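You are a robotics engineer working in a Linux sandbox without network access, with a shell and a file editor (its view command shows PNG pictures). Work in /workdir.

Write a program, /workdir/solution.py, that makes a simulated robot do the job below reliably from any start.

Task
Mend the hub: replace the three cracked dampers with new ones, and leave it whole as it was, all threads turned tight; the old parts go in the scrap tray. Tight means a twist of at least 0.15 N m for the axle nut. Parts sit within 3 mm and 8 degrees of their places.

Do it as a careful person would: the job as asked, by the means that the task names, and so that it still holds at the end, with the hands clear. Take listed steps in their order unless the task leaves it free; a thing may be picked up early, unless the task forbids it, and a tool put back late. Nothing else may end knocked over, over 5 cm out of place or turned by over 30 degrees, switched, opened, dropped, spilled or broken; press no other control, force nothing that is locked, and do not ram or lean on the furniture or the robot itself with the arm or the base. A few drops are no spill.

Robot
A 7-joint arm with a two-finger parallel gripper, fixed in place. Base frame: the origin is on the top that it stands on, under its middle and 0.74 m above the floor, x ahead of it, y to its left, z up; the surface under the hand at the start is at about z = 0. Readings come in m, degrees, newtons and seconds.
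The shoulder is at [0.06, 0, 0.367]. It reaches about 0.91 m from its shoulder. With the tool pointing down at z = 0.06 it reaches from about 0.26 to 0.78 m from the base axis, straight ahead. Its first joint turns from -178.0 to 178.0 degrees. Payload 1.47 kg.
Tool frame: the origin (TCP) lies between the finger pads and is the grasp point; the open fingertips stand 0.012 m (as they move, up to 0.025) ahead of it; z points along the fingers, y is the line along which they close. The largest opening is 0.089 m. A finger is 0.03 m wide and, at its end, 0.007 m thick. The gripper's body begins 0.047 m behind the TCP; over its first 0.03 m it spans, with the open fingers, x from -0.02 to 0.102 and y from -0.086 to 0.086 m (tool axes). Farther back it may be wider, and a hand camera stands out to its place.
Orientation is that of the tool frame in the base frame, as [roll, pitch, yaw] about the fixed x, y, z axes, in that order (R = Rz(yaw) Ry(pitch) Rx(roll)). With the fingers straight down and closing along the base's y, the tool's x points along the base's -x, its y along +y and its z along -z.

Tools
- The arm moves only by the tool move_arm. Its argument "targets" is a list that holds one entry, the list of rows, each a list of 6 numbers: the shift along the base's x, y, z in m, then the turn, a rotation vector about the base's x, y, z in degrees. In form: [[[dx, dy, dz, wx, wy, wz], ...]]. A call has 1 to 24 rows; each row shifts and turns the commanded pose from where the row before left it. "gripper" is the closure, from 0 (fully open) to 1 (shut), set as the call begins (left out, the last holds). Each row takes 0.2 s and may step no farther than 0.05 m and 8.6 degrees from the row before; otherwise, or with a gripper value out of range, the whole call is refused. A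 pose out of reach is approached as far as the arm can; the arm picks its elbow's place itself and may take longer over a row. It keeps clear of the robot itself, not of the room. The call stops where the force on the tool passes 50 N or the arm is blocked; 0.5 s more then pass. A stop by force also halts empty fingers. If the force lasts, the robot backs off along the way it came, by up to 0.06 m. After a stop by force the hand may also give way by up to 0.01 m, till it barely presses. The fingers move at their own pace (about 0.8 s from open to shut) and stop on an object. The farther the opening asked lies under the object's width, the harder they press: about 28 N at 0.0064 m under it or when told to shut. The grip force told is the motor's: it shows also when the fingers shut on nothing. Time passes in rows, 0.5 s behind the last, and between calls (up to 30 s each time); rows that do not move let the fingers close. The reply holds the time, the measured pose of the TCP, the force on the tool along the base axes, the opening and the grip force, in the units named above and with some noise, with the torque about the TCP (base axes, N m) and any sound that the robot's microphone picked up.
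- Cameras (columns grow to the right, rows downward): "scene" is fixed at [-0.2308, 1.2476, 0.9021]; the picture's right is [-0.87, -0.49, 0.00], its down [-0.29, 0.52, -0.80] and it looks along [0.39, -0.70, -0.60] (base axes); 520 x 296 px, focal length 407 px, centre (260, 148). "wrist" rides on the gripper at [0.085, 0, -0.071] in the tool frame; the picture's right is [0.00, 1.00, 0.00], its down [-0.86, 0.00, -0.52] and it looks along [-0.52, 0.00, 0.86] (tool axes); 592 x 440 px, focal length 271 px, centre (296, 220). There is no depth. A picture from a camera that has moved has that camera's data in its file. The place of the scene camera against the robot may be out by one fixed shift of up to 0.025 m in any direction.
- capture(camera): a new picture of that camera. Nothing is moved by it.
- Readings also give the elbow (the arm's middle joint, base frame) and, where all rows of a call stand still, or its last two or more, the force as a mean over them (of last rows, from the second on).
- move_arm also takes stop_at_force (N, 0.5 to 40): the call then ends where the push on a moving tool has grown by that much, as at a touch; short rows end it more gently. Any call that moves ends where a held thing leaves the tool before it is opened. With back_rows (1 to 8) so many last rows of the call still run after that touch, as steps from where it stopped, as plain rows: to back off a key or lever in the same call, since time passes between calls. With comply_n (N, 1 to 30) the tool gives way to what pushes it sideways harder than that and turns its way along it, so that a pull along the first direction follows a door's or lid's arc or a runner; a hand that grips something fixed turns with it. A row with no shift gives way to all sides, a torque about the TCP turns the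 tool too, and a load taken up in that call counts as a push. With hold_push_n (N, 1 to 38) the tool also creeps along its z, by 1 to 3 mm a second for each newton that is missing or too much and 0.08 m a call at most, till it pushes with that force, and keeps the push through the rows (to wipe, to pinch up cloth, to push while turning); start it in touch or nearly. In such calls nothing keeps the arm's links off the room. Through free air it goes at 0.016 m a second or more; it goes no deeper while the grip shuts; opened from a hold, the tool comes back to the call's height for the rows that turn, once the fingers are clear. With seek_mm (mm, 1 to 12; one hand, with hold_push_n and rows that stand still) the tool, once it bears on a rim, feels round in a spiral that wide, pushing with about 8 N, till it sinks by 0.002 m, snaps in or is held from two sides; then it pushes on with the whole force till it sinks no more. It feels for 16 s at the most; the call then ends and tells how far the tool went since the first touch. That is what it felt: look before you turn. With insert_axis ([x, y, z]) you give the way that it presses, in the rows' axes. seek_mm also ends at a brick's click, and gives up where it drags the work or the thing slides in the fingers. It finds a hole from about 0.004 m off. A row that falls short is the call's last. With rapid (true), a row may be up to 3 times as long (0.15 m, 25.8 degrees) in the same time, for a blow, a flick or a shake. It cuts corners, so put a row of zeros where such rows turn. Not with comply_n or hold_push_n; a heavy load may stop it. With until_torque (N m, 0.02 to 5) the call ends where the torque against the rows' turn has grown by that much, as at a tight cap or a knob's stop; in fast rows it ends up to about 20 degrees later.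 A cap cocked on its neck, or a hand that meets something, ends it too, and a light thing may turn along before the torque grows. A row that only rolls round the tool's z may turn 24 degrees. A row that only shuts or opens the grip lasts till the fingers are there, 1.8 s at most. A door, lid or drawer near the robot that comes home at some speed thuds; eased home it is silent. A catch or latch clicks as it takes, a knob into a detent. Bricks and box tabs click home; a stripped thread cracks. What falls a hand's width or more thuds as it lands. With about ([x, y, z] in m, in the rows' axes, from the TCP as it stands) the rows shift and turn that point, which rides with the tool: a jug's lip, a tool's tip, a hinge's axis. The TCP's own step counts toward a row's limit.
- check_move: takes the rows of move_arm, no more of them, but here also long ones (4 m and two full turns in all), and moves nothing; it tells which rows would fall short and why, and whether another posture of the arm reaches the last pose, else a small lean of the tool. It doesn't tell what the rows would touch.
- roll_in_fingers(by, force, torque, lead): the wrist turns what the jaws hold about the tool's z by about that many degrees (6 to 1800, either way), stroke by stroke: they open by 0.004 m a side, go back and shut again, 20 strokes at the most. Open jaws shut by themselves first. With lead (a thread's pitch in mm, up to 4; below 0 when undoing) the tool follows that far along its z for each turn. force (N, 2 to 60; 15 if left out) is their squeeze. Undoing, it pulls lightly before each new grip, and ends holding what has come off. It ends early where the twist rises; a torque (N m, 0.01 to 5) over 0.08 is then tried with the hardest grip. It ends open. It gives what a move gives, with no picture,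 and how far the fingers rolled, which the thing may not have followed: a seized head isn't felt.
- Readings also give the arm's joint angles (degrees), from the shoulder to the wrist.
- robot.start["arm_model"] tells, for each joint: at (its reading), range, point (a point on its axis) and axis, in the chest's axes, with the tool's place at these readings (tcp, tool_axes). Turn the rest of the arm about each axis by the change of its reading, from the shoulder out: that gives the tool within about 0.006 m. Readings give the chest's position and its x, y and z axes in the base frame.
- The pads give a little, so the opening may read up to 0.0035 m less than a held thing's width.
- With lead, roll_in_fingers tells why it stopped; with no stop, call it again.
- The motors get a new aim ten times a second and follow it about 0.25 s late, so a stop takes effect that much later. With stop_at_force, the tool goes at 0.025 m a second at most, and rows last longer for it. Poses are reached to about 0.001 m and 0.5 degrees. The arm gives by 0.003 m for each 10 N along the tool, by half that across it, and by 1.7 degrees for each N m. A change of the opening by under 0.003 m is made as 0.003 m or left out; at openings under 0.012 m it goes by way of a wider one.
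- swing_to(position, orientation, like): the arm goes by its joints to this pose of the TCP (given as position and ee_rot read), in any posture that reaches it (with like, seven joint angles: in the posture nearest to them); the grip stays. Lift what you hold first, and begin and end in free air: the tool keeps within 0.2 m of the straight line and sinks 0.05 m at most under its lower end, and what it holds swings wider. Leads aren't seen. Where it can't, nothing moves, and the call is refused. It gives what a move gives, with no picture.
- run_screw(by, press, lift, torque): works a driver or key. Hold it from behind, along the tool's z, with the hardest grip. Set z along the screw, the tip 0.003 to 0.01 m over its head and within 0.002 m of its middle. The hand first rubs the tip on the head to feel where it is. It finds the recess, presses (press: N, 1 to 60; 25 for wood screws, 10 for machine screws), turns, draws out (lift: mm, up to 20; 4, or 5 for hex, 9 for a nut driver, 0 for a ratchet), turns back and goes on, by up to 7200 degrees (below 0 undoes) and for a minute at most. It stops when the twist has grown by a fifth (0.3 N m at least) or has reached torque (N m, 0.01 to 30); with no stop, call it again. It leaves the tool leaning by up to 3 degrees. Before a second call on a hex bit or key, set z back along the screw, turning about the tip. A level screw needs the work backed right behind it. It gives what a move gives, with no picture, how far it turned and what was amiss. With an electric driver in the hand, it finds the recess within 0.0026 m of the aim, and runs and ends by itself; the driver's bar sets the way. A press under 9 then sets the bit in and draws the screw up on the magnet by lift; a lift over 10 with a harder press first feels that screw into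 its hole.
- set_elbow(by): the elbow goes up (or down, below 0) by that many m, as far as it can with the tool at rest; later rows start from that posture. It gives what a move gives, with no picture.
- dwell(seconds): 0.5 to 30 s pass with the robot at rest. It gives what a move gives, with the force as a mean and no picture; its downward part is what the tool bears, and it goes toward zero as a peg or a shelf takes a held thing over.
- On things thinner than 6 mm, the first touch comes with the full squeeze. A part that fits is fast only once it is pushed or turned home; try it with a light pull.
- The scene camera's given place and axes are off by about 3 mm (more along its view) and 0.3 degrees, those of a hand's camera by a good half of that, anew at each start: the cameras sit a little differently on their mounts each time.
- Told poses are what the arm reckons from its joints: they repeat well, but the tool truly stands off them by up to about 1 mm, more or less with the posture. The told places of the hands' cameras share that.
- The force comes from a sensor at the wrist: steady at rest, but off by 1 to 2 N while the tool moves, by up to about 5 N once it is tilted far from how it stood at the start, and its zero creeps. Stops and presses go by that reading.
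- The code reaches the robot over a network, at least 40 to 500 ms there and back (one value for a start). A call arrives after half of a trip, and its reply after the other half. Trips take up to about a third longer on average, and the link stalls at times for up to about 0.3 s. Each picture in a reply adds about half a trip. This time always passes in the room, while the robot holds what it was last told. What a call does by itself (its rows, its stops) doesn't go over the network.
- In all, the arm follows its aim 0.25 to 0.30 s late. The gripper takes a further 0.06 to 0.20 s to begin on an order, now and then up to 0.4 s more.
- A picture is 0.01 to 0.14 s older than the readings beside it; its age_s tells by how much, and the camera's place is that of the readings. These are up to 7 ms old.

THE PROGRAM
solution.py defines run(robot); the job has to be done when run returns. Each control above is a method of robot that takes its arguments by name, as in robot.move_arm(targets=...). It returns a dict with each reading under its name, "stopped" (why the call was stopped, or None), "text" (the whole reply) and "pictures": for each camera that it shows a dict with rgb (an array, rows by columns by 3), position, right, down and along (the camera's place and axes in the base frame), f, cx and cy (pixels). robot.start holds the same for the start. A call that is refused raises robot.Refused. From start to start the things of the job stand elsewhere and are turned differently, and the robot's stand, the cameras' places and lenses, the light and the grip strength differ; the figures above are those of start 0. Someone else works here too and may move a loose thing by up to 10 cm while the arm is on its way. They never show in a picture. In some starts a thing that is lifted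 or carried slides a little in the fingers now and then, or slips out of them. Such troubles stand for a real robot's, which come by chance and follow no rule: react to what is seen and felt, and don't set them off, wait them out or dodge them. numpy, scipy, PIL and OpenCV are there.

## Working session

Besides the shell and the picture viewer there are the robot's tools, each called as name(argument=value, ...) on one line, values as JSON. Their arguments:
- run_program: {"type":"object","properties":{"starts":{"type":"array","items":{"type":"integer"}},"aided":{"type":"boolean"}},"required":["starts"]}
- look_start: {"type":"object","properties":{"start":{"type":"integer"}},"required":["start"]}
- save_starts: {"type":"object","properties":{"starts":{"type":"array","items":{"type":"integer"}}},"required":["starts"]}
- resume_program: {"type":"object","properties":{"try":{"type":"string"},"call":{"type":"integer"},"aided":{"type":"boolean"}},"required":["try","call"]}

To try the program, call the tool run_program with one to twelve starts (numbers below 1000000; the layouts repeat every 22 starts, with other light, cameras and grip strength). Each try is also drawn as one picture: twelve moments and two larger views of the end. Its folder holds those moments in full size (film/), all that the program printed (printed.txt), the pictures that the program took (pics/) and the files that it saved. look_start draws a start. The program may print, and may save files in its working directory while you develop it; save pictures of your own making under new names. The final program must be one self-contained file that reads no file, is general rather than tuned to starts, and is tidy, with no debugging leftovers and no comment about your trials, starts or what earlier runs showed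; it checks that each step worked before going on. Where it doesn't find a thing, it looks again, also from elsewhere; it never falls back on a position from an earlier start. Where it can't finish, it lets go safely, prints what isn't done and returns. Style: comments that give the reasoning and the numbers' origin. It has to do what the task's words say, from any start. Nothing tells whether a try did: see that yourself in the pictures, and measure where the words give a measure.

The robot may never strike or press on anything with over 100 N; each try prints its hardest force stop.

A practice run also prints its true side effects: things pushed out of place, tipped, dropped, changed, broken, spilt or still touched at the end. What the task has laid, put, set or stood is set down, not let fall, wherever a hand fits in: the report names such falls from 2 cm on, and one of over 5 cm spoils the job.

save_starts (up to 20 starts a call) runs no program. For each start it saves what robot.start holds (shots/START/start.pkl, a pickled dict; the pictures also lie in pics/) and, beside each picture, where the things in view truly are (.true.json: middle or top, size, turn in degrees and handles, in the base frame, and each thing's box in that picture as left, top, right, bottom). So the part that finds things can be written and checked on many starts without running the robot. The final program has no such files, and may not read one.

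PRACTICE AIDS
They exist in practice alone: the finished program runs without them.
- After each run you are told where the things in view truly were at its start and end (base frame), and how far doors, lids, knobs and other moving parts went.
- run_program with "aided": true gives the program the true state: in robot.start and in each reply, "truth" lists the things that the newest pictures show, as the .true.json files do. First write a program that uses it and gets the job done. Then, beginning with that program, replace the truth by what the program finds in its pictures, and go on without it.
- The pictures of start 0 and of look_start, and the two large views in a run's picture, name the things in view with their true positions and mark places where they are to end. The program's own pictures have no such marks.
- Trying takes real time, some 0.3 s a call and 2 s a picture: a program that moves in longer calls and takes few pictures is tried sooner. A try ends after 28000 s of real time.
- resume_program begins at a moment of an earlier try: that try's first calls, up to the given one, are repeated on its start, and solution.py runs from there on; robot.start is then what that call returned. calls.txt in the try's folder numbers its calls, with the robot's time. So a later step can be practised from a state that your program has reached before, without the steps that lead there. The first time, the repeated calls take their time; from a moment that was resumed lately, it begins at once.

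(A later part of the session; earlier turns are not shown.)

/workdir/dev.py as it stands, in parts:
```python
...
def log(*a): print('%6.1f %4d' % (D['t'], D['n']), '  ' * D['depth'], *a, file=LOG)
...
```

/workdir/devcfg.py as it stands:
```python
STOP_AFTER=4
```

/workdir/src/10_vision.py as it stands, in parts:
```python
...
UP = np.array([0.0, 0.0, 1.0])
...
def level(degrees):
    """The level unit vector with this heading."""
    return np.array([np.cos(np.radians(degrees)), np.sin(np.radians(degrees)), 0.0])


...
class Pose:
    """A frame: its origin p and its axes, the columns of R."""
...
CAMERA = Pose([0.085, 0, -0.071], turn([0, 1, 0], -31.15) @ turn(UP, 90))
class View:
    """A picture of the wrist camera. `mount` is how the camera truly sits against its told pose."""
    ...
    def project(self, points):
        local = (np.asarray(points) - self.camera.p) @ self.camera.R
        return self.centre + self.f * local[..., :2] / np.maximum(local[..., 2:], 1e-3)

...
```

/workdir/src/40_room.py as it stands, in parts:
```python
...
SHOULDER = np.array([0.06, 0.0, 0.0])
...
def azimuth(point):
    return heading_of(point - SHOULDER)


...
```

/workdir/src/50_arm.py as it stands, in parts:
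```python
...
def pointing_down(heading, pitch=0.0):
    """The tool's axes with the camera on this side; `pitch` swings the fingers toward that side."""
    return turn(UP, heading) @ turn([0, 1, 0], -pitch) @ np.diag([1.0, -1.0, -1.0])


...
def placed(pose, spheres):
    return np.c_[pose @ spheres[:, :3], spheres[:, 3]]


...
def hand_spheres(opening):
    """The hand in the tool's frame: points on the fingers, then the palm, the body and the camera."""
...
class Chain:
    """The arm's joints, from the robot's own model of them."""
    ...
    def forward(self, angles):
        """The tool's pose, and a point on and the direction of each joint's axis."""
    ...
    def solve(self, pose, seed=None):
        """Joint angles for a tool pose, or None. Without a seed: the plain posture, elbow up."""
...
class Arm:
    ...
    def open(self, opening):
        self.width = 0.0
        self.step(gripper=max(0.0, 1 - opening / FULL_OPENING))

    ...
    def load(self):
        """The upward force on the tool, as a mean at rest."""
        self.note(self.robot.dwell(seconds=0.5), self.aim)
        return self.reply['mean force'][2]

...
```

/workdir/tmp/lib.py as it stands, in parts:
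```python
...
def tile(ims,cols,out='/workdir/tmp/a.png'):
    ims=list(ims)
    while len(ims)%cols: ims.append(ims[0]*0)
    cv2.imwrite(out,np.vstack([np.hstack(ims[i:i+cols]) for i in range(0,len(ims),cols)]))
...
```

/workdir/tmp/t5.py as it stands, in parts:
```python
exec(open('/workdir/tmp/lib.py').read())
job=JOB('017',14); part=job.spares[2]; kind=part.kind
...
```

```bash
cd /workdir && cat src/30_things.py; cat dev.py; cat tmp/lib.py; ls runs | tail -20
```

```text
# ---------------------------------------------------------------------------------------------
# The things. Sizes are in m, measured in close pictures. A part's origin is under its middle.

POCKET_RADIUS, POCKET_FLOOR, HUB_TOP = 0.0367, 0.046, 0.060
SPROCKET_SEAT, SPACER_SEAT, NUT_SEAT, AXLE_TOP = 0.056, 0.098, 0.114, 0.131
BOLT_RADIUS, BOLT_TOP = 0.052, 0.0297
BOARD_TOP, TRAY_FLOOR, TRAY_RIM = 0.009, 0.004, 0.035

# A damper is two lobes, bevelled round both faces, and a web that joins them at the back. Its x
# runs out of the mouth of the slot between them, which in the hub is away from the axle.
LOBE = np.array([(-0.0140, -0.0051), (-0.0140, -0.0125), (0.0075, -0.0271), (0.0130, -0.0161), (0.0140, -0.0051)])
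LOBE_FACE = np.array([(-0.0128, -0.0062), (-0.0128, -0.0118), (0.0070, -0.0252), (0.0117, -0.0157), (0.0127, -0.0062)])
WEB = np.array([(-0.0136, -0.005), (-0.0097, -0.005), (-0.0097, 0.005), (-0.0136, 0.005)])
NUT_PRISMS = [(ring(0.0125, 24), 0, 0.002, 'b'), (ring(0.011, 6), 0.002, 0.013, 'ts')]
SPACER_PRISMS = [(ring(0.0108, 28), 0, 0.016, 'tbs'), (ring(0.0071, 24)[::-1], 0, 0.016, 'tb')]
# The sprocket's origin is under its lugs. Plate, holes in it, bolt heads, boss, the bearing's seal.
SPROCKET_PRISMS = ([(ring(0.070), 0.019, 0.0238, ''), (ring(0.046, 48)[::-1], 0.019, 0.024, 'tb')]
                   + [(ring(0.006, 12, 0.062 * level(a)[:2])[::-1], 0.019, 0.024, 'tb') for a in range(30, 360, 60)]
                   + [(ring(0.006, 6, BOLT_RADIUS * level(a)[:2], a), 0.024, BOLT_TOP, 't') for a in range(0, 360, 60)]
                   + [(ring(0.020), 0, 0.041, ''), (ring(0.017), 0.041, 0.042, 't')])
AXLE_PRISM = (ring(0.006, 16), HUB_TOP, AXLE_TOP, '')


def raised(prisms, height):
    return [(outline, z0 + height, z1 + height, edges) for outline, z0, z1, edges in prisms]


# The hub's origin is on the bench under the axle, its x toward a pocket.
CLOSED_HUB = Shape(raised(SPROCKET_PRISMS, SPROCKET_SEAT) + [(ring(0.012), SPACER_SEAT, 0.127, ''), AXLE_PRISM],
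                   spacing=0.002)


def block(low, high, rounding=0.0, R=np.eye(3)):
    """An obstacle: a box between two corners (in the axes R), with its upright edges rounded."""
    return Pose(R @ np.add(low, high) / 2, R), np.subtract(high, low) / 2, rounding


def post(radius, bottom, top):
    return block((-radius, -radius, bottom), (radius, radius, top), radius)


class Kind:
    """What a part looks like, how it can lie and how the jaws can take it.

    shape, fitted_shape, held_shape: what shows of it when it lies loose, in its place, and in the jaws.
    colour, areas: the patches (m^2) that give it away from afar. `sure`: the least rating that it gets close by.
    period: the turn about z after which it is the same; `two_sided` if also when turned over.
    downs: the directions (own frame) that can point down at rest, each with how often the part
        must be set down and taken anew from there till it is upright.
    holds: for each pair of faces or edges that can be pinched, their middle, the closing
        direction, the width, and two vectors from the middle to the sides of the patch touched.
    headings, tips: the grasps that can seat it take the first hold from straight above, with the
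        tool's x at one of these headings and the fingertips this high over the part's bottom.
    """

    def __init__(self, name, shape, fitted_shape, blocks, colour, areas, sure, period, two_sided, downs, holds,
                 headings, tips, held_shape=None):
        self.name, self.shape, self.fitted_shape, self.blocks = name, shape, fitted_shape, blocks
        self.colour, self.areas, self.sure, self.period, self.two_sided = colour, areas, sure, period, two_sided
        self.holds, self.headings, self.tips, self.width = holds, headings, tips, holds[0][2]
        self.held_shape = held_shape or shape
        self.low, self.high = shape.corners.min(0), shape.corners.max(0)
        self.middle = (self.low + self.high) / 2
        self.downs = unit([down for down, _ in downs])
        # All parts are their own mirror images in y.
        self.rests = [(turn(UP, yaw) @ (down * [1, y, z]), regrips)
                      for z in ((1, -1) if two_sided else (1,)) for down, (_, regrips) in zip(self.downs, downs)
                      for y in (1, -1) for yaw in range(0, 360, period)]

    def bottom(self, pose):
        return (pose @ self.shape.corners)[:, 2].min()

    def turned_over(self, pose):
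        return pose @ Pose(2 * self.middle * UP, np.diag([1, -1, -1]))

    def laid(self, R, place, floor):
        """The pose with these axes that has the middle over `place` and the lowest point on the floor."""
        middle = R @ self.middle
        return Pose([place[0] - middle[0], place[1] - middle[1], floor - self.bottom(Pose(R=R))], R)

    def restings(self, place, floor):
        """All ways to lie at a place, in steps of 10 degrees."""
        return [self.laid(turn(UP, yaw) @ swing_between(down, -UP), place, floor)
                for down in self.downs for yaw in range(0, self.period if abs(down[2]) == 1 else 360, 10)]

    def nearest_rest(self, R):
        """Let go with these axes: the turn by which it falls over, and the regrips that it then needs."""
        down, regrips = self.rests[np.argmin(np.round([down @ R[2] for down, _ in self.rests], 6))]
        return swing_between(R @ down, -UP), regrips


def damper_shape(colour, sunk=0.0, squeeze=1.0):
    """What shows of a damper that is `sunk` so deep in a pocket, or squeezed to this share of its width."""
    prisms = [(WEB, sunk, 0.0237, 't' if sunk else 'tb')]
    for side in (1, -1):
        lobe, face = (outline[::side] * [1, side * squeeze] for outline in (LOBE, LOBE_FACE))
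        prisms += [(lobe, sunk or 0.0017, 0.0219, 's'), ((lobe, face), 0.0219, 0.0237, 'lt')]
        prisms += [] if sunk else [((face, lobe), 0, 0.0017, 'bu')]
    return Shape(prisms, colour, matt=True)


def damper_kind(name, colour):
    # It lies flat, on its mouth, on its back or on a flank; the jaws take its tips, mouth and back, or its faces.
    # In a pocket its upper 0.01 stands out, and the fingertips stay 0.0017 over the hub.
    return Kind(name, damper_shape(colour), damper_shape(colour, sunk=HUB_TOP - POCKET_FLOOR),
                [block((-0.014, -0.027, 0), (0.014, 0.027, 0.024), 0.008)],
                colour, areas=(4e-4, 6e-3), sure=0.45, period=360, two_sided=True,
                downs=[(-UP, 0), ((1, 0, 0), 1), ((-1, 0, 0), 1), ((-0.557, 0.830, 0), 2)],
                holds=[((0.0075, 0, 0.012), (0, 1, 0), 0.053, (0.012 * UP, 0 * UP)),
                       ((0, 0, 0.012), (1, 0, 0), 0.0275, (0.012 * UP, (0, 0.008, 0))),
                       ((0, 0, 0.012), (0, 0, 1), 0.024, ((0.011, 0, 0), (0, 0.015, 0)))],
                headings=[0], tips=0.0157, held_shape=damper_shape(colour, squeeze=0.97))


NEW_DAMPER, OLD_DAMPER = damper_kind('new damper', 'black'), damper_kind('cracked damper', 'brown')
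NUT = Kind('axle nut', Shape(NUT_PRISMS + [(ring(0.0064, 24)[::-1], 0, 0.013, 'tb')], 'gold'), Shape(NUT_PRISMS),
           [post(0.0125, 0, 0.013)], 'gold', areas=(8e-5, 1.2e-3), sure=0.4, period=60, two_sided=False,
           downs=[(-UP, 0), ((0, 0.99, 0.26), 1), (UP, 2)],
           holds=[((0, 0, 0.0075), level(a), 0.019, (0.0055 * UP, 0.005 * level(a + 90))) for a in (90, 30, 150)],
           headings=range(0, 360, 60), tips=0.003)
# Bare steel mirrors what is round it, so the spacer's shapes have no colour.
SPACER = Kind('spacer', Shape(SPACER_PRISMS), Shape(SPACER_PRISMS[:1] + [(ring(0.006, 16), 0.016, 0.033, '')]),
              [post(0.011, 0, 0.016)], 'grey', areas=(8e-5, 1.2e-3), sure=0.35, period=15, two_sided=True,
              downs=[(-UP, 0), ((1, 0, 0), 1)],
              holds=[((0, 0, 0.008), level(a), 0.022, (0.008 * UP, 0 * UP)) for a in range(90, 270, 15)],
              headings=range(0, 360, 15), tips=0.003)
SPROCKET = Kind('sprocket', *[Shape(SPROCKET_PRISMS, spacing=0.002)] * 2,
                [post(0.046, 0, 0.019), post(0.075, 0.019, 0.024), post(0.021, 0, 0.042)],
                'warm', areas=(2e-5, 3e-4), sure=0.45, period=120, two_sided=False, downs=[(-UP, 0)],
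                holds=[((0, 0, 0.034), (0, 1, 0), 0.0415, (0.006 * UP, 0 * UP))], headings=range(0, 360, 15), tips=0.028)


# ---------------------------------------------------------------------------------------------
# The hand, as boxes in the tool's frame.

def fingertip(opening):
    """How far the fingertips stand ahead of the TCP: they swing forward on links as they close."""
    return float(np.interp(opening, [0, 0.018, 0.036, 0.053, 0.071, 0.089], [0.0243, 0.025, 0.0242, 0.0223, 0.0183, 0.0122]))


def box_corners(low, high):
    return np.array([(x, y, z) for x in (low[0], high[0]) for y in (low[1], high[1]) for z in (low[2], high[2])])


def finger_boxes(opening):
    """Pad, knuckle and links of both fingers, each as two opposite corners."""
    gap, tip = opening / 2, fingertip(opening)
    parts = [(0.015, gap, gap + 0.010, tip - 0.030, tip), (0.016, gap, gap + 0.022, tip - 0.060, tip - 0.030),
             (0.020, gap - 0.002, max(gap + 0.042, 0.06), -0.085, tip - 0.052)]
    return [((-x, side * y0, z0), (x, side * y1, z1)) for x, y0, y1, z0, z1 in parts for side in (-1, 1)]


def blank_out(view, points, margin):
    """Mark as unusable what a convex thing with these corners covers, and `margin` pixels round it."""
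    hull = cv2.convexHull(np.clip(view.project(points), -3000, 3000).round().astype(np.int32))
    cv2.fillConvexPoly(view.usable, hull, 0)
    cv2.polylines(view.usable, [hull], True, 0, 2 * margin + 1)


def blank_out_hand(view, opening, margin):
    for low, high in finger_boxes(opening):
        blank_out(view, view.tool @ box_corners(low, high), margin)
    view.usable[-45:] = 0  # the gripper's body


# ---------------------------------------------------------------------------------------------
# Finding things.

def colour_mask(view, name):
    """The usable pixels of a colour. The bands are wide, as the light and the colour cast vary."""
    hue, sat, val = cv2.split(cv2.cvtColor(view.smoothed / 255, cv2.COLOR_RGB2HSV))
    blue = (hue > 175) & (hue < 220) & (sat > 0.13) & (val > 0.15)
    # The bench fills much of every picture and gives the level of the light.
    val = val / (np.percentile(val[blue], 60) if blue.sum() > 2000 else 0.58) * 0.58
    masks = {
        'blue': lambda: blue & (val > 0.2),
        'red': lambda: ((hue < 14) | (hue > 345)) & (sat > 0.35) & (val > 0.25),
        'wood': lambda: (hue > 20) & (hue < 46) & (sat > 0.2) & (sat < 0.62) & (val > 0.42),
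        'white': lambda: (sat < 0.14) & (val > 0.58),
        'gold': lambda: (hue > 33) & (hue < 70) & (val > 0.12) & (sat > np.interp(hue, [38, 46], [0.58, 0.2])),
        'warm': lambda: view.smoothed[..., :2].min(2) - view.smoothed[..., 2] > 18,
        'black': lambda: (val < 0.25) & ((sat < 0.3) | (val < 0.15)),
        'brown': lambda: (hue > 12) & (hue < 38) & (sat > 0.3) & (val > 0.12) & (val < 0.62),
        'grey': lambda: (sat < 0.16) & (val > 0.25),
    }
    return masks[name]() & (view.usable > 0)


def blobs(view, colour, height, areas):
    """Patches of a colour whose area (m^2, seen face on at this height) is within bounds.

    Gives each one's place at that height and the share of bench, board or tray round it, which
    tells a loose part from a drawing on the leaflet.
    """
    ground = colour_mask(view, 'blue') | colour_mask(view, 'wood') | colour_mask(view, 'red')
    count, labels, stats, centres = cv2.connectedComponentsWithStats(colour_mask(view, colour).astype(np.uint8))
    found = []
    for i in np.flatnonzero(stats[1:, 4] >= 4) + 1:
        place = view.at_height(centres[i], height)
        ray = place - view.camera.p
        depth = ray @ view.camera.R[:, 2]
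        area = stats[i, 4] * (depth / view.f) ** 2 * depth / np.linalg.norm(ray)
        if areas[0] < area < areas[1] and depth < 1.2:
            x, y, w, h = stats[i, :4]
            window = np.s_[max(y - 8, 0):y + h + 8, max(x - 8, 0):x + w + 8]
            patch = (labels[window] == i).astype(np.uint8)
            band = cv2.dilate(patch, np.ones((13, 13))) > cv2.dilate(patch, np.ones((5, 5)))
            found.append((place, ground[window][band].mean()))
    return found


def find_bolt_circle(view, height):
    """Poses of the sprocket (yaw to within 60 degrees) that put its bolts on gold spots, best first."""
    spots = np.array([place for place, _ in blobs(view, SPROCKET.colour, height + BOLT_TOP - 0.001, SPROCKET.areas)])
    found = []
    for a in spots:
        for b in spots:
            if abs(np.linalg.norm(b - a) - BOLT_RADIUS) < 0.007:
                centre = a + turn(UP, 60) @ (b - a)
                bolts = centre + np.array([turn(UP, k) @ (a - centre) for k in range(0, 360, 60)])
                gaps = np.linalg.norm(bolts[:, None] - spots, axis=2)
                hit = gaps.min(1) < 0.007
                if hit.sum() >= 4:
                    seen = spots[gaps.argmin(1)[hit]]
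                    centre = centre + (seen - bolts[hit]).mean(0)
                    yaw = np.degrees(np.angle(np.sum(((seen - centre) @ [1, 1j, 0]) ** 6))) / 6
                    found.append((hit.sum(), Pose.upright([centre[0], centre[1], height], yaw)))
    return [pose for _, pose in sorted(found, key=lambda f: -f[0])]


def rectangle(half_x, half_y, z, n=5):
    """Points round a level rectangle."""
    corners = np.array([(-half_x, -half_y, z), (half_x, -half_y, z), (half_x, half_y, z), (-half_x, half_y, z)])
    return np.vstack([np.linspace(a, b, n, endpoint=False) for a, b in zip(corners, np.roll(corners, -1, 0))])


def locate(views, colour, inside, outside, period, near, within):
    """Find a big thing of one colour by trying all places and yaws, coarsely at first.

    `inside` are points on it (own frame), `outside` points on the bench just beside it.
    Gives the pose and a score, which is near 2 where all the points are seen and agree.
    """
    maps = []
    for view in views:
        own, bench = (colour_mask(view, name).astype(np.float32) for name in (colour, 'blue'))
        maps.append(cv2.GaussianBlur(np.dstack([own - bench, bench - own, view.usable.astype(np.float32)]), (0, 0), 1.5))

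    def scores(places, yaw):
        total = 0
        for k, points in enumerate((inside, outside)):
            points = places[:, None] + points @ turn(UP, yaw).T
            seen = sum(view.sample(image, view.project(points)) for view, image in zip(views, maps))
            total = total + (seen[..., k] / np.maximum(seen[..., 2], 1)).mean(1)
        return total

    def best(places, yaws):
        table = np.array([scores(places, yaw) for yaw in yaws])
        i, j = np.unravel_index(table.argmax(), table.shape)
        return table[i, j], places[j], yaws[i]

    def grid(centre, half, step):
        ticks = np.arange(-half, half + 1e-9, step)
        return np.array([(centre[0] + x, centre[1] + y, 0) for x in ticks for y in ticks])
< truncated lines 266-274 >
...), score


def find_tray(views, near, within):
    return locate(views, 'red', np.vstack([rectangle(0.094, 0.074, TRAY_RIM), rectangle(0.05, 0.04, TRAY_FLOOR, 2)]),
                  rectangle(0.108, 0.088, TRAY_RIM), 180, near, within)


def find_board(views, near, within):
    return locate(views, 'wood', np.vstack([rectangle(0.104, 0.104, BOARD_TOP), rectangle(0.05, 0.05, BOARD_TOP, 2)]),
                  rectangle(0.117, 0.117, BOARD_TOP), 90, near, within)


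# The leaflet is a sheet 0.42 wide and 0.305 long that leans back by 30 degrees. Its origin is
# the middle of its lower edge, with y pointing back.
LEAFLET_SLOPE = np.array([0, 0.5, 0.866])


def find_leaflet(views, near, within):
    def on_sheet(across, up):
        return [np.array([x, 0, 0]) + s * LEAFLET_SLOPE for x in across for s in up]

    inside = on_sheet(np.linspace(-0.2, 0.2, 9), [0.008, 0.295]) + on_sheet([-0.203, 0.203], np.linspace(0.03, 0.25, 6))
    outside = [(x, -0.008, 0) for x in np.linspace(-0.2, 0.2, 9)] + on_sheet([-0.222, 0.222], [0.0, 0.02, 0.04])
    return locate(views, 'white', np.array(inside), np.array(outside), 360, near, within)


def silhouette(view, shape, pose):
    mask = np.zeros(view.usable.shape, np.uint8)
    for solid in shape.solids:
        low, high = (np.round(view.project(pose @ rim) * 16).astype(np.int32) for rim in solid)
        for face in [high, *np.stack([low, np.roll(low, -1, 0), np.roll(high, -1, 0), high], 1)]:
            cv2.fillPoly(mask, [face], 1, shift=4)
    return mask


def overlap(shape, pose, views):
    """How well the part's colour fills its silhouette and stays within it, 0 to 1."""
    shares = []
    for view in views:
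        body = silhouette(view, shape, pose) & view.usable
        colour = colour_mask(view, shape.colour)
        if body.any():
            core, wide = (op(body, np.ones((3, 3))) > 0 for op in (cv2.erode, cv2.dilate))
            spill = colour & ~wide & (cv2.dilate(body, np.ones((15, 15))) > 0)
            shares.append((colour & core).sum() / (core.sum() + spill.sum() + 1))
    return float(np.mean(shares)) if shares else 0.0


def best_shifts(view, shape, poses, reach):
    """For each pose, the shift (pixels, up to `reach`) that best lays its edges on like edges in the view."""
    dx, dy = (cv2.Sobel(view.smoothed, cv2.CV_32F, *order) / 8 for order in ((1, 0), (0, 1)))
    gain = view.usable / (20 + np.linalg.norm(view.smoothed, axis=2))
    edges = []
    for angle in np.arange(12) * np.pi / 12:
        along, across = (np.linalg.norm(dx * np.cos(a) + dy * np.sin(a), axis=2) * gain for a in (angle, angle + np.pi / 2))
        contrast = np.maximum(along - 1.5 * across, 0)
        response = cv2.GaussianBlur(cv2.dilate(contrast ** 2 / (contrast ** 2 + 0.05 ** 2), np.ones((2, 2))), (0, 0), 1)
        edges.append(np.pad(response, reach))
    results = []
    for pose in poses:
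        points, normals, outline = view.edge_points(shape, pose)
        total = np.zeros((2 * reach + 1,) * 2, np.float32)
        bins = np.round(np.arctan2(normals[:, 1], normals[:, 0]) * 12 / np.pi).astype(int) % 12
        for (u, v), k, weight in zip(view.project(pose @ points).round().astype(int), bins, 1 + 2 * outline):
            total += weight * edges[k][v:v + 2 * reach + 1, u:u + 2 * reach + 1]
        v, u = np.unravel_index(total.argmax(), total.shape)
        results.append((total[v, u] / (np.sum(1 + 2 * outline) + 20), np.array([u, v]) - reach))
    return results


def rate(shape, pose, views):
    """How sure it is that the shape lies so, 0 to 1."""
    return match(shape, pose, views) * (np.sqrt(overlap(shape, pose, views)) if shape.colour else 1)


def best_fit(shape, poses, views, within, slack, axes=np.eye(3)):
    """The best fit, and its rating, from any of these poses shifted by up to `within` in the last view."""
    view, middle = views[-1], shape.corners.mean(0)
    reach = int(within * view.f / np.linalg.norm(poses[0].p - view.camera.p)) + 1
    ranked = sorted(zip(best_shifts(view, shape, poses, reach), poses), key=lambda r: -r[0][0])
    results = []
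    for (_, shift), pose in ranked[:12]:
        point = pose @ middle
        pose = pose.shifted(view.at_height(view.project(point) + shift, point[2]) - point)
        pose = fit(shape, pose, views, slack, axes=axes)[0]
        results.append((pose, rate(shape, pose, views)))
    return max(results, key=lambda r: r[1])


# ===================================== development harness =====================================
import pickle, os, sys, traceback
EXTRA = None
RESUME = None      # path of a state file
STOP_AFTER = None  # index of the last step
exec(open('/workdir/devcfg.py').read()) if os.path.exists('/workdir/devcfg.py') else None
LOG = open('log.txt', 'w', buffering=1)
D = dict(n=0, t=0, depth=0, truth=[], pics=0, job=None, notes=[])
def log(*a): print('%6.1f %4d' % (D['t'], D['n']), '  ' * D['depth'], *a, file=LOG)
def fp(p): return '(%.1f %.1f %.1f | y%.1f t%.1f)' % (*(p.p * 1000), p.yaw, p.tilt)
def fg(p): return '(%.2f %.2f %.2f | %s)' % (*(p.p * 1000), rotation_vector(p.R @ np.diag([1., -1, -1]) @ turn(UP, -round(heading_of((p.R @ np.diag([1., -1, -1]))[:, 0]) / 15) * 15)).round(1))
NAMES = {'spacer': 'spacer collar', 'sprocket': 'rear sprocket'}
def truth_of(kind, pose):
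    mid = pose @ kind.middle
    c = [t for t in D['truth'] if t['name'] == NAMES.get(kind.name, kind.name) and 'centre' in t]
    if not c: return ''
    t = min(c, key=lambda t: np.linalg.norm(t['centre'] - mid))
    return 'TRUTH d=%s yaw %s tilt %s' % (((mid - t['centre']) * 1000).round(1), t['yaw'], t['tilt'])
class Spy:
    def __init__(s, robot): s._r = robot; s.start = robot.start; s.Refused = robot.Refused
    def __getattr__(s, name):
        f = getattr(s._r, name)
        def call(**kw):
            try: r = f(**kw)
            except s._r.Refused as e:
                log('REFUSED', name, e, kw); D['notes'].append('#%d REFUSED %s' % (D['n'], name)); raise
            D['n'] += 1
            if 'truth' in r: D['truth'] = r['truth']
            if name == 'capture':
                job = D['job']; D['pics'] += 1
                pic = dict(r['pictures']['wrist']); pic.pop('rgb')
                pickle.dump(dict(pic=pic, truth=r.get('truth'), opening=job.arm.opening, n=D['n'], mount=job.mount and (job.mount.p, job.mount.R),
                                 held=job.held and job.held.kind.name, grip=job.held and (job.grip.p, job.grip.R)), open('v%04d.pkl' % D['n'], 'wb'))
                log('capture')
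            else:
                D['t'] = r['t']
                extra = [l for l in r['text'].split('\n') if not l.startswith(('t:', 'position', 'ee_rot', 'force', 'mean force', 'moment', 'grip_w', 'finger_f', 'joint angles', 'elbow', 'chest', 'joints allow'))]
                arg = {k: round(v, 2) for k, v in kw.items() if k not in ('targets', 'position', 'orientation', 'like')}
                if 'targets' in kw:
                    rows = np.array(kw['targets'][0]); arg['d'] = '%dx %s %s' % (len(rows), (rows.sum(0)[:3] * 1000).round(1), rows.sum(0)[3:].round(1))
                if 'like' in kw: arg['dq'] = int(np.abs(np.array(kw['like']) - r['joint angles']).max()); arg['q'] = np.round(r['joint angles']).astype(int).tolist()
                D['line'] = ('.', name, ' '.join('%s=%s' % x for x in arg.items()), '->', (np.array(r['position']) * 1000).round(1), 'F', r.get('mean force', r['force']), 'Mz', r['moment'][2], 'w', r['grip_width'], 'ff', r['finger_force'], ' '.join(extra).replace('the force on the tool changed by as much', 'TOUCH')[:150])
            return r
        return call
_note = Arm.note
def note(self, reply, aim):
    try: _note(self, reply, aim)
    finally:
        line = D.pop('line', None)
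        if line: log(*line[:5], 'e', ((self.pose.p - self.aim.p) * 1000).round(1), *line[5:])
Arm.note = note
def traced(cls, name, after=None):
    f = getattr(cls, name)
    def g(self, *a, **k):
        log(name, *[x.kind.name for x in a if isinstance(x, Part)], *[np.round(x, 3) for x in a if isinstance(x, (np.ndarray, float, int))])
        D['depth'] += 1
        try:
            r = f(self, *a, **k)
            if after: log('=', after(self, r, *a))
            return r
        except Mishap as e:
            if not getattr(e, 'logged', 0):
                log('MISHAP', e); e.logged = 1; D['notes'].append('%.0fs #%d %s: %s' % (D['t'], D['n'], name, e))
            raise
        finally: D['depth'] -= 1
    setattr(cls, name, g)
_best_fit, _fit = best_fit, fit
def best_fit(shape, poses, views, *a, **k):
    r = _best_fit(shape, poses, views, *a, **k); log('  best_fit', fp(r[0]), 'rating %.2f' % r[1]); return r
def _wrap_finder(f):
    def g(*a):
        r = f(*a); log(f.__name__, fp(r[0]), 'score %.2f' % r[1]); return r
    return g
find_tray, find_board, find_leaflet = map(_wrap_finder, (find_tray, find_board, find_leaflet))
_part = lambda s, r, part, *a: '%s %s %s' % (r if r is not None else '', fp(part.pose), truth_of(part.kind, part.pose))
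for _n in ('confirm', 'examine'): traced(Worker, _n, _part)
traced(HubJob, 'is_fitted', _part)
traced(Worker, 'measure_grip', lambda s, r, v: '%s rate %.2f %s' % (fg(s.grip), rate(s.held.kind.held_shape, v.tool @ s.grip, [v]), truth_of(s.held.kind, v.tool @ s.grip)))
traced(Worker, 'choose_grasp', lambda s, r, *a: '%s w %.3f' % (fp(r[0]), r[1]))
traced(HubJob, 'measure_hub', lambda s, r: '%s mount %s %s' % (fp(s.hub.pose), (s.mount.p * 1000).round(1), rotation_vector(s.mount.R).round(2)))
traced(HubJob, 'seat', lambda s, r, goal, *a: 'above goal %.1f' % ((s.held_bottom() - goal.p[2]) * 1000))
traced(Worker, 'held_bottom', lambda s, r: '%.1f' % (r * 1000))
for _n in ('travel', 'find', 'pinch', 'lift', 'set_down', 'let_go', 'recover'): traced(Worker, _n)
for _n in ('survey', 'find_pockets', 'put_aside', 'scrap', 'fit_part', 'screw_on', 'check_work', 'unscrew', 'take_for_seating'): traced(HubJob, _n)
for _n in ('nut_holds', 'tighten', 'can_seat'): traced(HubJob, _n, lambda s, r, *a: r)
def _things(job): return [(t.pose.p, t.pose.R, t.known, getattr(t, 'fitted', None)) for t in job.room.things]
def save_state(job, i):
    st = dict(i=i, n=D['n'], things=_things(job), mount=job.mount and (job.mount.p, job.mount.R), lowest=job.lowest, bare=np.packbits(job.room.bare),
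              to_cloth=job.room.to_cloth.astype('f2'), to_edge=job.room.to_edge.astype('f2'), start={k: v for k, v in D['start'].items() if k != 'pictures'},
              aim=(job.arm.aim.p, job.arm.aim.R), homes=[(h.p, h.R) for h in job.homes.values()], reply={k: v for k, v in job.arm.reply.items() if k != 'pictures'})
    import gzip; pickle.dump(st, gzip.open('state%02d.pk' % i, 'wb'))
def load_state(job, st):
    for t, (p, R, known, fitted) in zip(job.room.things, st['things']):
        t.pose, t.known = Pose(p, R), known
        if fitted is not None: t.fitted = fitted
    job.mount = st['mount'] and Pose(*st['mount']); job.lowest = st['lowest']; room = job.room
    room.bare = np.unpackbits(st['bare'])[:room.bare.size].reshape(room.bare.shape) > 0
    room.to_cloth, room.to_edge = st['to_cloth'].astype(float), st['to_edge'].astype(float); room.out_of_bounds.append(job.leaflet)
    for k, h in zip(list(job.homes), st['homes']): job.homes[k] = Pose(*h)
    job.arm.note(st['reply'], Pose(*st['aim']))
def run(robot):
    spy = Spy(robot); first = 0
    if RESUME:
        import gzip; st = pickle.load(gzip.open(RESUME)); spy.start = st['start']; D['n'] = st['n']; first = st['i']
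    D['start'] = spy.start
    job = D['job'] = HubJob(spy)
    if RESUME: load_state(job, st)
    steps = job.steps()
    try:
        if EXTRA: EXTRA(job); return
        for i, (name, step) in enumerate(steps):
            if i < first: continue
            if STOP_AFTER is not None and i > STOP_AFTER: break
            save_state(job, i); log('#### STEP', i, name)
            trouble = job.persist(step)
            if trouble:
                print('STOPPED at step', i, name, ':', trouble); job.persist(job.recover); break
        else: print('MENDED')
        save_state(job, 99)
        job.persist(job.stand_back)
    except Exception:
        log(traceback.format_exc()); print(traceback.format_exc()[-900:])
    print('; '.join(D['notes'])[:900])
import os; os.environ['OMP_NUM_THREADS']='1'
import glob,pickle,gzip,sys
for _f in sorted(glob.glob('/workdir/src/*.py')): exec(compile(open(_f).read(),_f,'exec'))
np.set_printoptions(suppress=True,linewidth=200)
def draw(view,items,scale=3,crop=None):
    im=cv2.resize(view.rgb[:,:,::-1],None,fx=scale,fy=scale,interpolation=cv2.INTER_CUBIC)
    al=[]
    for shape,pose in items:
        idx,o=shape.edges_seen(pose.inverse()@view.camera.p)
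        px=(view.project(pose@shape.points[idx])+0.5)*scale-0.5; al.append(px)
        for p,k in zip(px,o): cv2.circle(im,tuple(np.round(np.clip(p,-9999,9999)*16).astype(int).tolist()),14,(0,255,0) if k else (255,0,255),-1,cv2.LINE_AA,4)
    if crop:
        c=np.vstack(al).mean(0).astype(int); h=crop//2
        im=cv2.copyMakeBorder(im,h,h,h,h,0); c=np.clip(c,0,np.array(im.shape[1::-1])-crop); im=im[c[1]:c[1]+crop,c[0]:c[0]+crop]
    return im
def tile(ims,cols,out='/workdir/tmp/a.png'):
    ims=list(ims)
    while len(ims)%cols: ims.append(ims[0]*0)
    cv2.imwrite(out,np.vstack([np.hstack(ims[i:i+cols]) for i in range(0,len(ims),cols)]))
def RUN(r): return glob.glob('/workdir/runs/%s*'%r)[0] if not r.startswith('/') else r
def LV(run,n,blank=True):
    run=RUN(run); d=pickle.load(open('%s/v%04d.pkl'%(run,n),'rb'))
    vs=sorted(glob.glob(run+'/v*.pkl')); fs=sorted(glob.glob(run+'/pics/*_wrist.png'),key=lambda f:int(os.path.basename(f).split('_')[0]))
    f=fs[len(fs)-len(vs)+vs.index('%s/v%04d.pkl'%(run,n))]
    d['pic']['rgb']=cv2.imread(f)[:,:,::-1]
    v=View(d['pic'],Pose(*d['mount']) if d['mount'] else Pose()); v.d=d
    if blank: blank_out_hand(v,d['opening'],3 if d['mount'] else 8)
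    return v
class Fake:
    class Refused(Exception): pass
    def __init__(s,start): s.start=start
def JOB(run,i):
    st=pickle.load(gzip.open('%s/state%02d.pk'%(RUN(run),i))); job=HubJob(Fake(st['start']))
    for t,(p,R,known,fitted) in zip(job.room.things,st['things']):
        t.pose,t.known=Pose(p,R),known
        if fitted is not None: t.fitted=fitted
    job.mount=st['mount'] and Pose(*st['mount']); job.lowest=st['lowest']; room=job.room
    room.bare=np.unpackbits(st['bare'])[:room.bare.size].reshape(room.bare.shape)>0
    room.to_cloth,room.to_edge=st['to_cloth'].astype(float),st['to_edge'].astype(float); room.out_of_bounds.append(job.leaflet)
    for k,h in zip(list(job.homes),st['homes']): job.homes[k]=Pose(*h)
    job.arm.note(st['reply'],Pose(*st['aim'])); return job
013_start2
013_start8
014_start0
015_start0
015_start2
016_start0
016_start2
017_start2
018_start0
019_start0
020_start1
020_start10
020_start11
020_start3
020_start4
020_start5
020_start6
020_start7
020_start8
020_start9
```

```bash
cd /workdir && for s in 1 3 6 9 10 11; do echo == $s; grep REFUSED runs/020_start$s/log.txt | head -2 | cut -c1-500; done; ls runs/020_start1 runs/020_start1/pics | head -40; ls shots | head -30
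```

```text
== 1
   1.1    1      REFUSED swing_to it found no way there; nothing moved {'position': [0.2621140886637595, -0.30991917521124435, 0.5], 'orientation': [180.0, -34.999999999999986, -56.88958058784405], 'like': [-56.87634343485879, -47.52228307478437, 0.016715858055613552, 141.29901572454983, -0.006175218807037279, 51.23787539598592, 0.036304260899875276]}
   1.1    1      REFUSED swing_to it found no way there; nothing moved {'position': [0.2621140886637595, -0.30991917521124435, 0.5], 'orientation': [180.0, -34.999999999999986, -56.88958058784405], 'like': [-56.87634343485879, -47.52228307478437, 0.016715858055613552, 141.29901572454983, -0.006175218807037279, 51.23787539598592, 0.036304260899875276]}
== 3
   3.4    4      REFUSED swing_to it found no way there; nothing moved {'position': [0.15526578671576605, -0.35752542550345445, 0.5], 'orientation': [180.0, -34.99999999999999, -75.07970394892682], 'like': [-75.07347326647238, -47.484811593392024, 0.004394380089913631, 141.24550777191828, -0.013965014400231911, 51.23666304766817, 0.016260889196963103]}
   3.4    4      REFUSED swing_to it found no way there; nothing moved {'position': [0.15526578671576605, -0.35752542550345445, 0.5], 'orientation': [180.0, -34.99999999999999, -75.07970394892682], 'like': [-75.07347326647238, -47.484811593392024, 0.004394380089913631, 141.24550777191828, -0.013965014400231911, 51.23666304766817, 0.016260889196963103]}
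== 6
   1.0    1      REFUSED swing_to it found no way there; nothing moved {'position': [0.1703992383550772, -0.35314587378393486, 0.5], 'orientation': [180.0, -35.0, -72.63989279401244], 'like': [-72.64513600781967, -47.52886918584337, -0.0059276791153434856, 141.26452354508817, -0.00456684944440233, 51.262268771906825, -0.012722782397153212]}
   1.0    1      REFUSED swing_to it found no way there; nothing moved {'position': [0.1703992383550772, -0.35314587378393486, 0.5], 'orientation': [180.0, -35.0, -72.63989279401244], 'like': [-72.64513600781967, -47.52886918584337, -0.0059276791153434856, 141.26452354508817, -0.00456684944440233, 51.262268771906825, -0.012722782397153212]}
== 9
   1.1    1      REFUSED swing_to it found no way there; nothing moved {'position': [0.20691196109064447, -0.33958338547181743, 0.5], 'orientation': [180.0, -35.0, -66.60552724263849], 'like': [-66.60183147375442, -47.56138548066783, -0.0010324942756780179, 141.3259910873347, -0.007106099857405131, 51.234058053154946, 0.009395483129022825]}
   1.1    1      REFUSED swing_to it found no way there; nothing moved {'position': [0.20691196109064447, -0.33958338547181743, 0.5], 'orientation': [180.0, -35.0, -66.60552724263849], 'like': [-66.60183147375442, -47.56138548066783, -0.0010324942756780179, 141.3259910873347, -0.007106099857405131, 51.234058053154946, 0.009395483129022825]}
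== 10
   8.8    5      REFUSED swing_to it found no way there; nothing moved {'position': [0.14384511571160502, -0.3603748001335659, 0.5], 'orientation': [-179.99999999999997, -35.0, -76.90252286336327], 'like': [-76.92010521791677, -47.49118183866168, -0.018817833509528425, 141.2656265055163, 0.006303162609733548, 51.223598916752444, -0.036395164412009094]}
   8.8    5      REFUSED swing_to it found no way there; nothing moved {'position': [0.14384511571160502, -0.3603748001335659, 0.5], 'orientation': [-179.99999999999997, -35.0, -76.90252286336327], 'like': [-76.92010521791677, -47.49118183866168, -0.018817833509528425, 141.2656265055163, 0.006303162609733548, 51.223598916752444, -0.036395164412009094]}
== 11
   3.6    3      REFUSED swing_to it found no way there; nothing moved {'position': [-0.12499999999999992, 0.32042939940024234, 0.5], 'orientation': [180.0, -35.0, 120.00000000000001], 'like': [119.97688064633687, -47.50377916616975, -0.04039386651048934, 141.26101173931517, 0.00020318657784489002, 51.25373431450913, -0.049696594823363034]}
   3.6    3      REFUSED swing_to it found no way there; nothing moved {'position': [-0.12499999999999992, 0.32042939940024234, 0.5], 'orientation': [180.0, -35.0, 120.00000000000001], 'like': [119.97688064633687, -47.50377916616975, -0.04039386651048934, 141.26101173931517, 0.00020318657784489002, 51.25373431450913, -0.049696594823363034]}
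runs/020_start1:
calls.txt
film
film.png
log.txt
pics
printed.txt
solution.py
state00.pk
state99.pk

runs/020_start1/pics:
000_scene.json
000_scene.png
000_wrist.json
000_wrist.png
0
1
10
11
12
13
14
15
16
17
18
19
2
20
21
22
23
3
4
44
45
5
6
7
8
9
```

```bash
cd /workdir && cat > tmp/t6.py <<'E'
exec(open('/workdir/tmp/lib.py').read())
ims=[]
for s in (0,1,3,6,7,9,10,11,14):
    st=pickle.load(open('shots/%d/start.pkl'%s,'rb'))
    p=st['pictures']['scene']; v=View(p)
    im=cv2.resize(v.rgb[:,:,::-1],None,fx=1.3,fy=1.3,interpolation=cv2.INTER_CUBIC)
    for z in np.arange(0,1.2,0.1):
        px=(v.project([-0.11,0.16,z])+0.5)*1.3
        cv2.circle(im,tuple(np.clip(px,-999,9999).astype(int).tolist()),2,(0,255,0),-1)
    cv2.putText(im,'%d %s'%(s,np.round(p['position'],2)),(5,15),0,0.5,(0,0,255),1)
    ims.append(im)
tile(ims,3)
E
python3 tmp/t6.py
```

```text
(no output)
```

View /workdir/tmp/a.png

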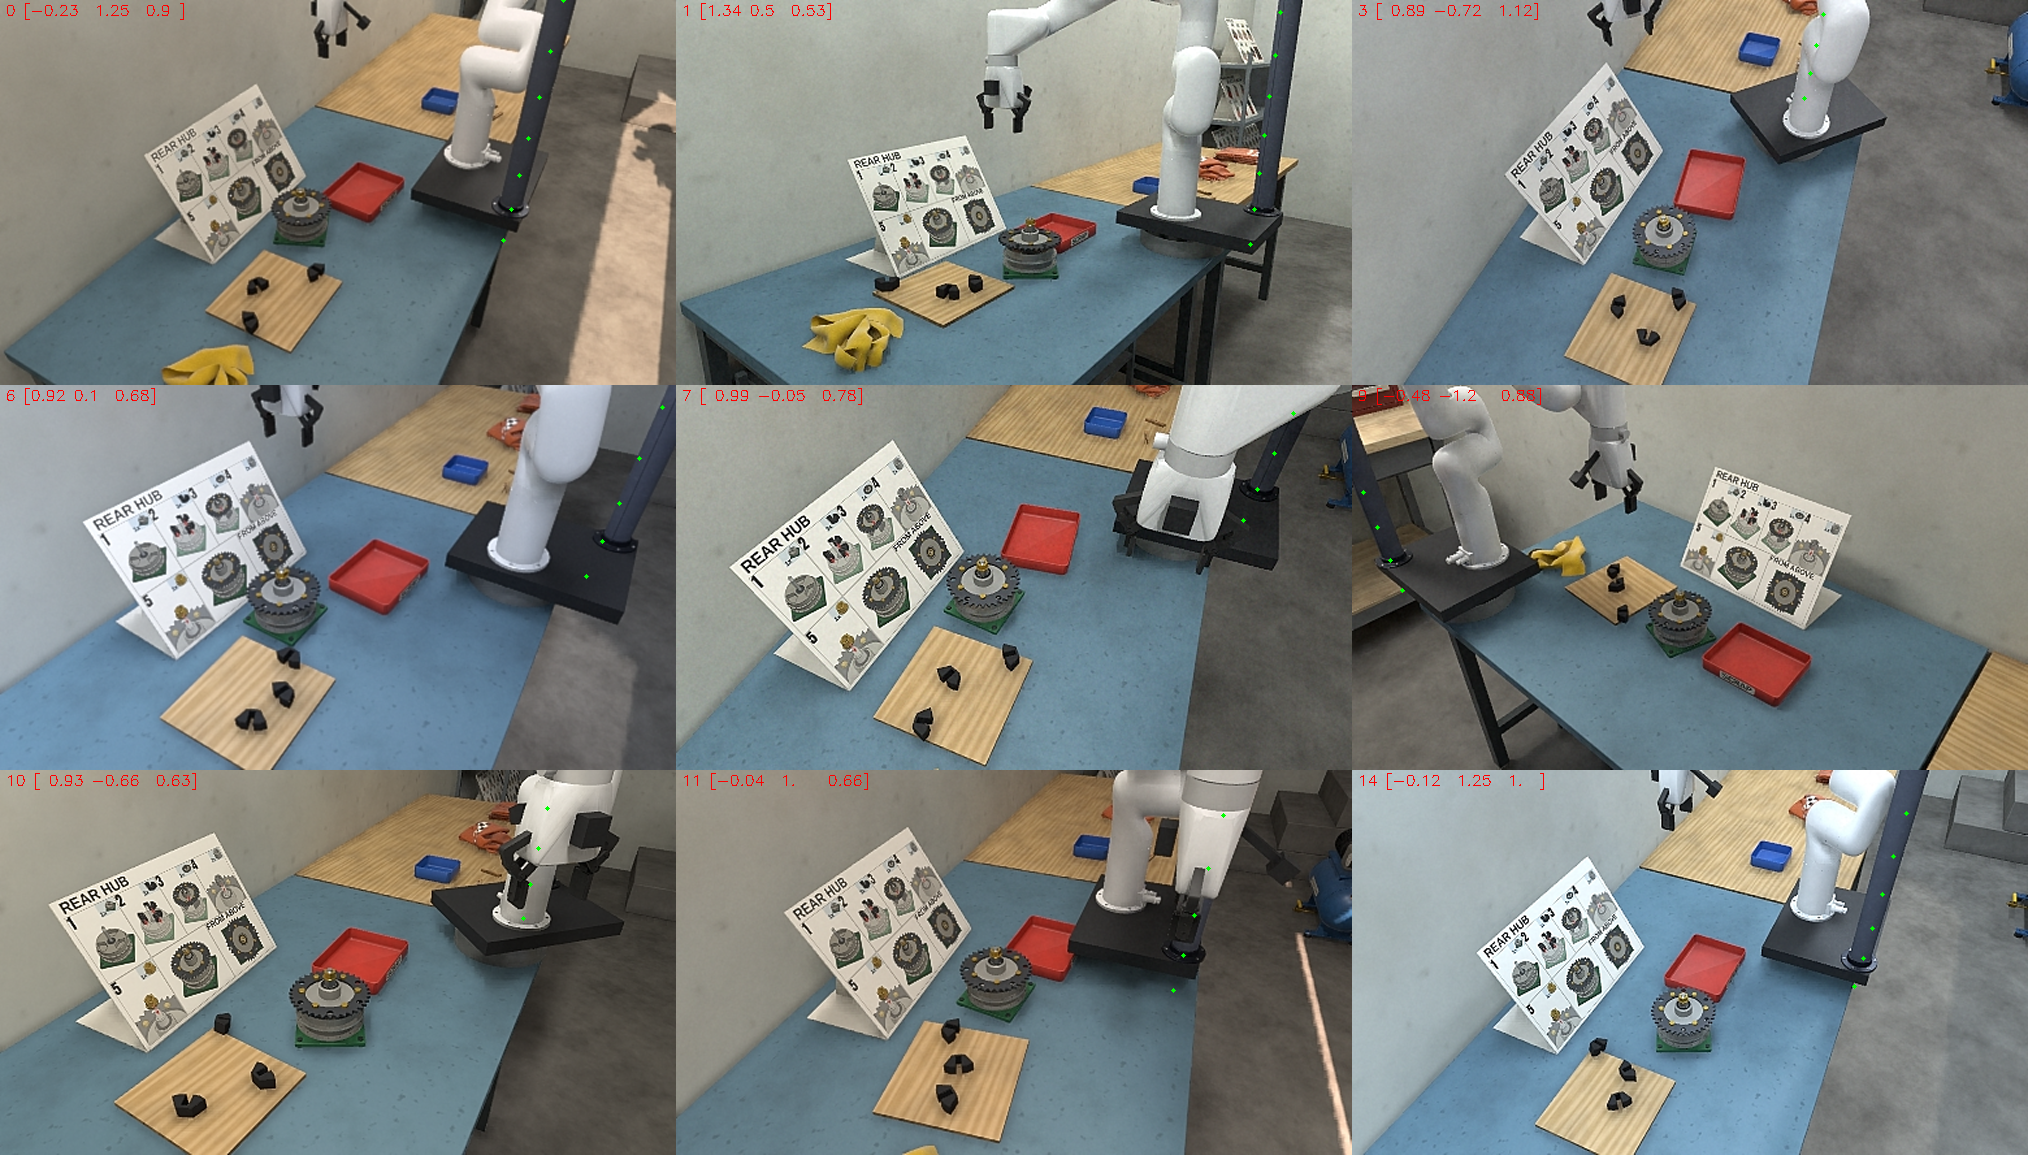

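```bash
cd /workdir && cat > tmp/t7.py <<'E'
import re,glob
ok=[];bad=[]
for f in glob.glob('runs/0[12]*/log.txt'):
    for l in open(f):
        m=re.search(r'q=\[(.*?)\]',l)
        if m and 'swing_to' in l:
            q=[int(x) for x in m.group(1).split(',')]
            if q[1]<-25: ok.append(tuple(q[:3]))
        if 'REFUSED swing' in l:
            q=eval(re.search(r"'like': (\[.*?\])",l).group(1)); bad.append(tuple(round(x) for x in q[:3]))
print(sorted(set(ok))); print(sorted(set(bad)))
exec(open('/workdir/tmp/lib.py').read())
st=pickle.load(open('shots/0/start.pkl','rb')); ch=Chain(st)
t,p,a=ch.forward(np.array([0,-47.5,0,141,0,51,0.])); print(p.round(3),a.round(2))
for r,z,pi in [(0.37,0.5,35),(0.42,0.5,35),(0.45,0.5,35),(0.42,0.5,25),(0.42,0.45,25),(0.42,0.5,20),(0.45,0.5,25),(0.4,0.45,20),(0.4,0.5,15)]:
    q=ch.solve(Pose(SHOULDER+r*level(0)+z*UP,pointing_down(0,pi))); t,p,a=ch.forward(q); h=placed(t,hand_spheres(0.089))
    print(r,z,pi,q.round(0),p[3].round(3),'outer',(h[:,0]+h[:,3]).max()-0.06, 'cam',(t@CAMERA).p.round(3))
for s in range(22):
    st=pickle.load(open('shots/%d/start.pkl'%s,'rb')); ch=Chain(st); q=np.array(st['joint angles']); t,p,a=ch.forward(q)
    print(s,q.round(0),np.round(st['position'],2),'az %.0f'%azimuth(np.array(st['position'])),'elbow',np.round(st['elbow'],2),p[3].round(2), np.round(st['ee_rot']))
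E
python3 tmp/t7.py
```

```text
Traceback (most recent call last):
  File "/workdir/tmp/t7.py", line 10, in <module>
    q=eval(re.search(r"'like': (\[.*?\])",l).group(1)); bad.append(tuple(round(x) for x in q[:3]))
           ^^^^^^^^^^^^^^^^^^^^^^^^^^^^^^^^^^^^^^^
AttributeError: 'NoneType' object has no attribute 'group'
```

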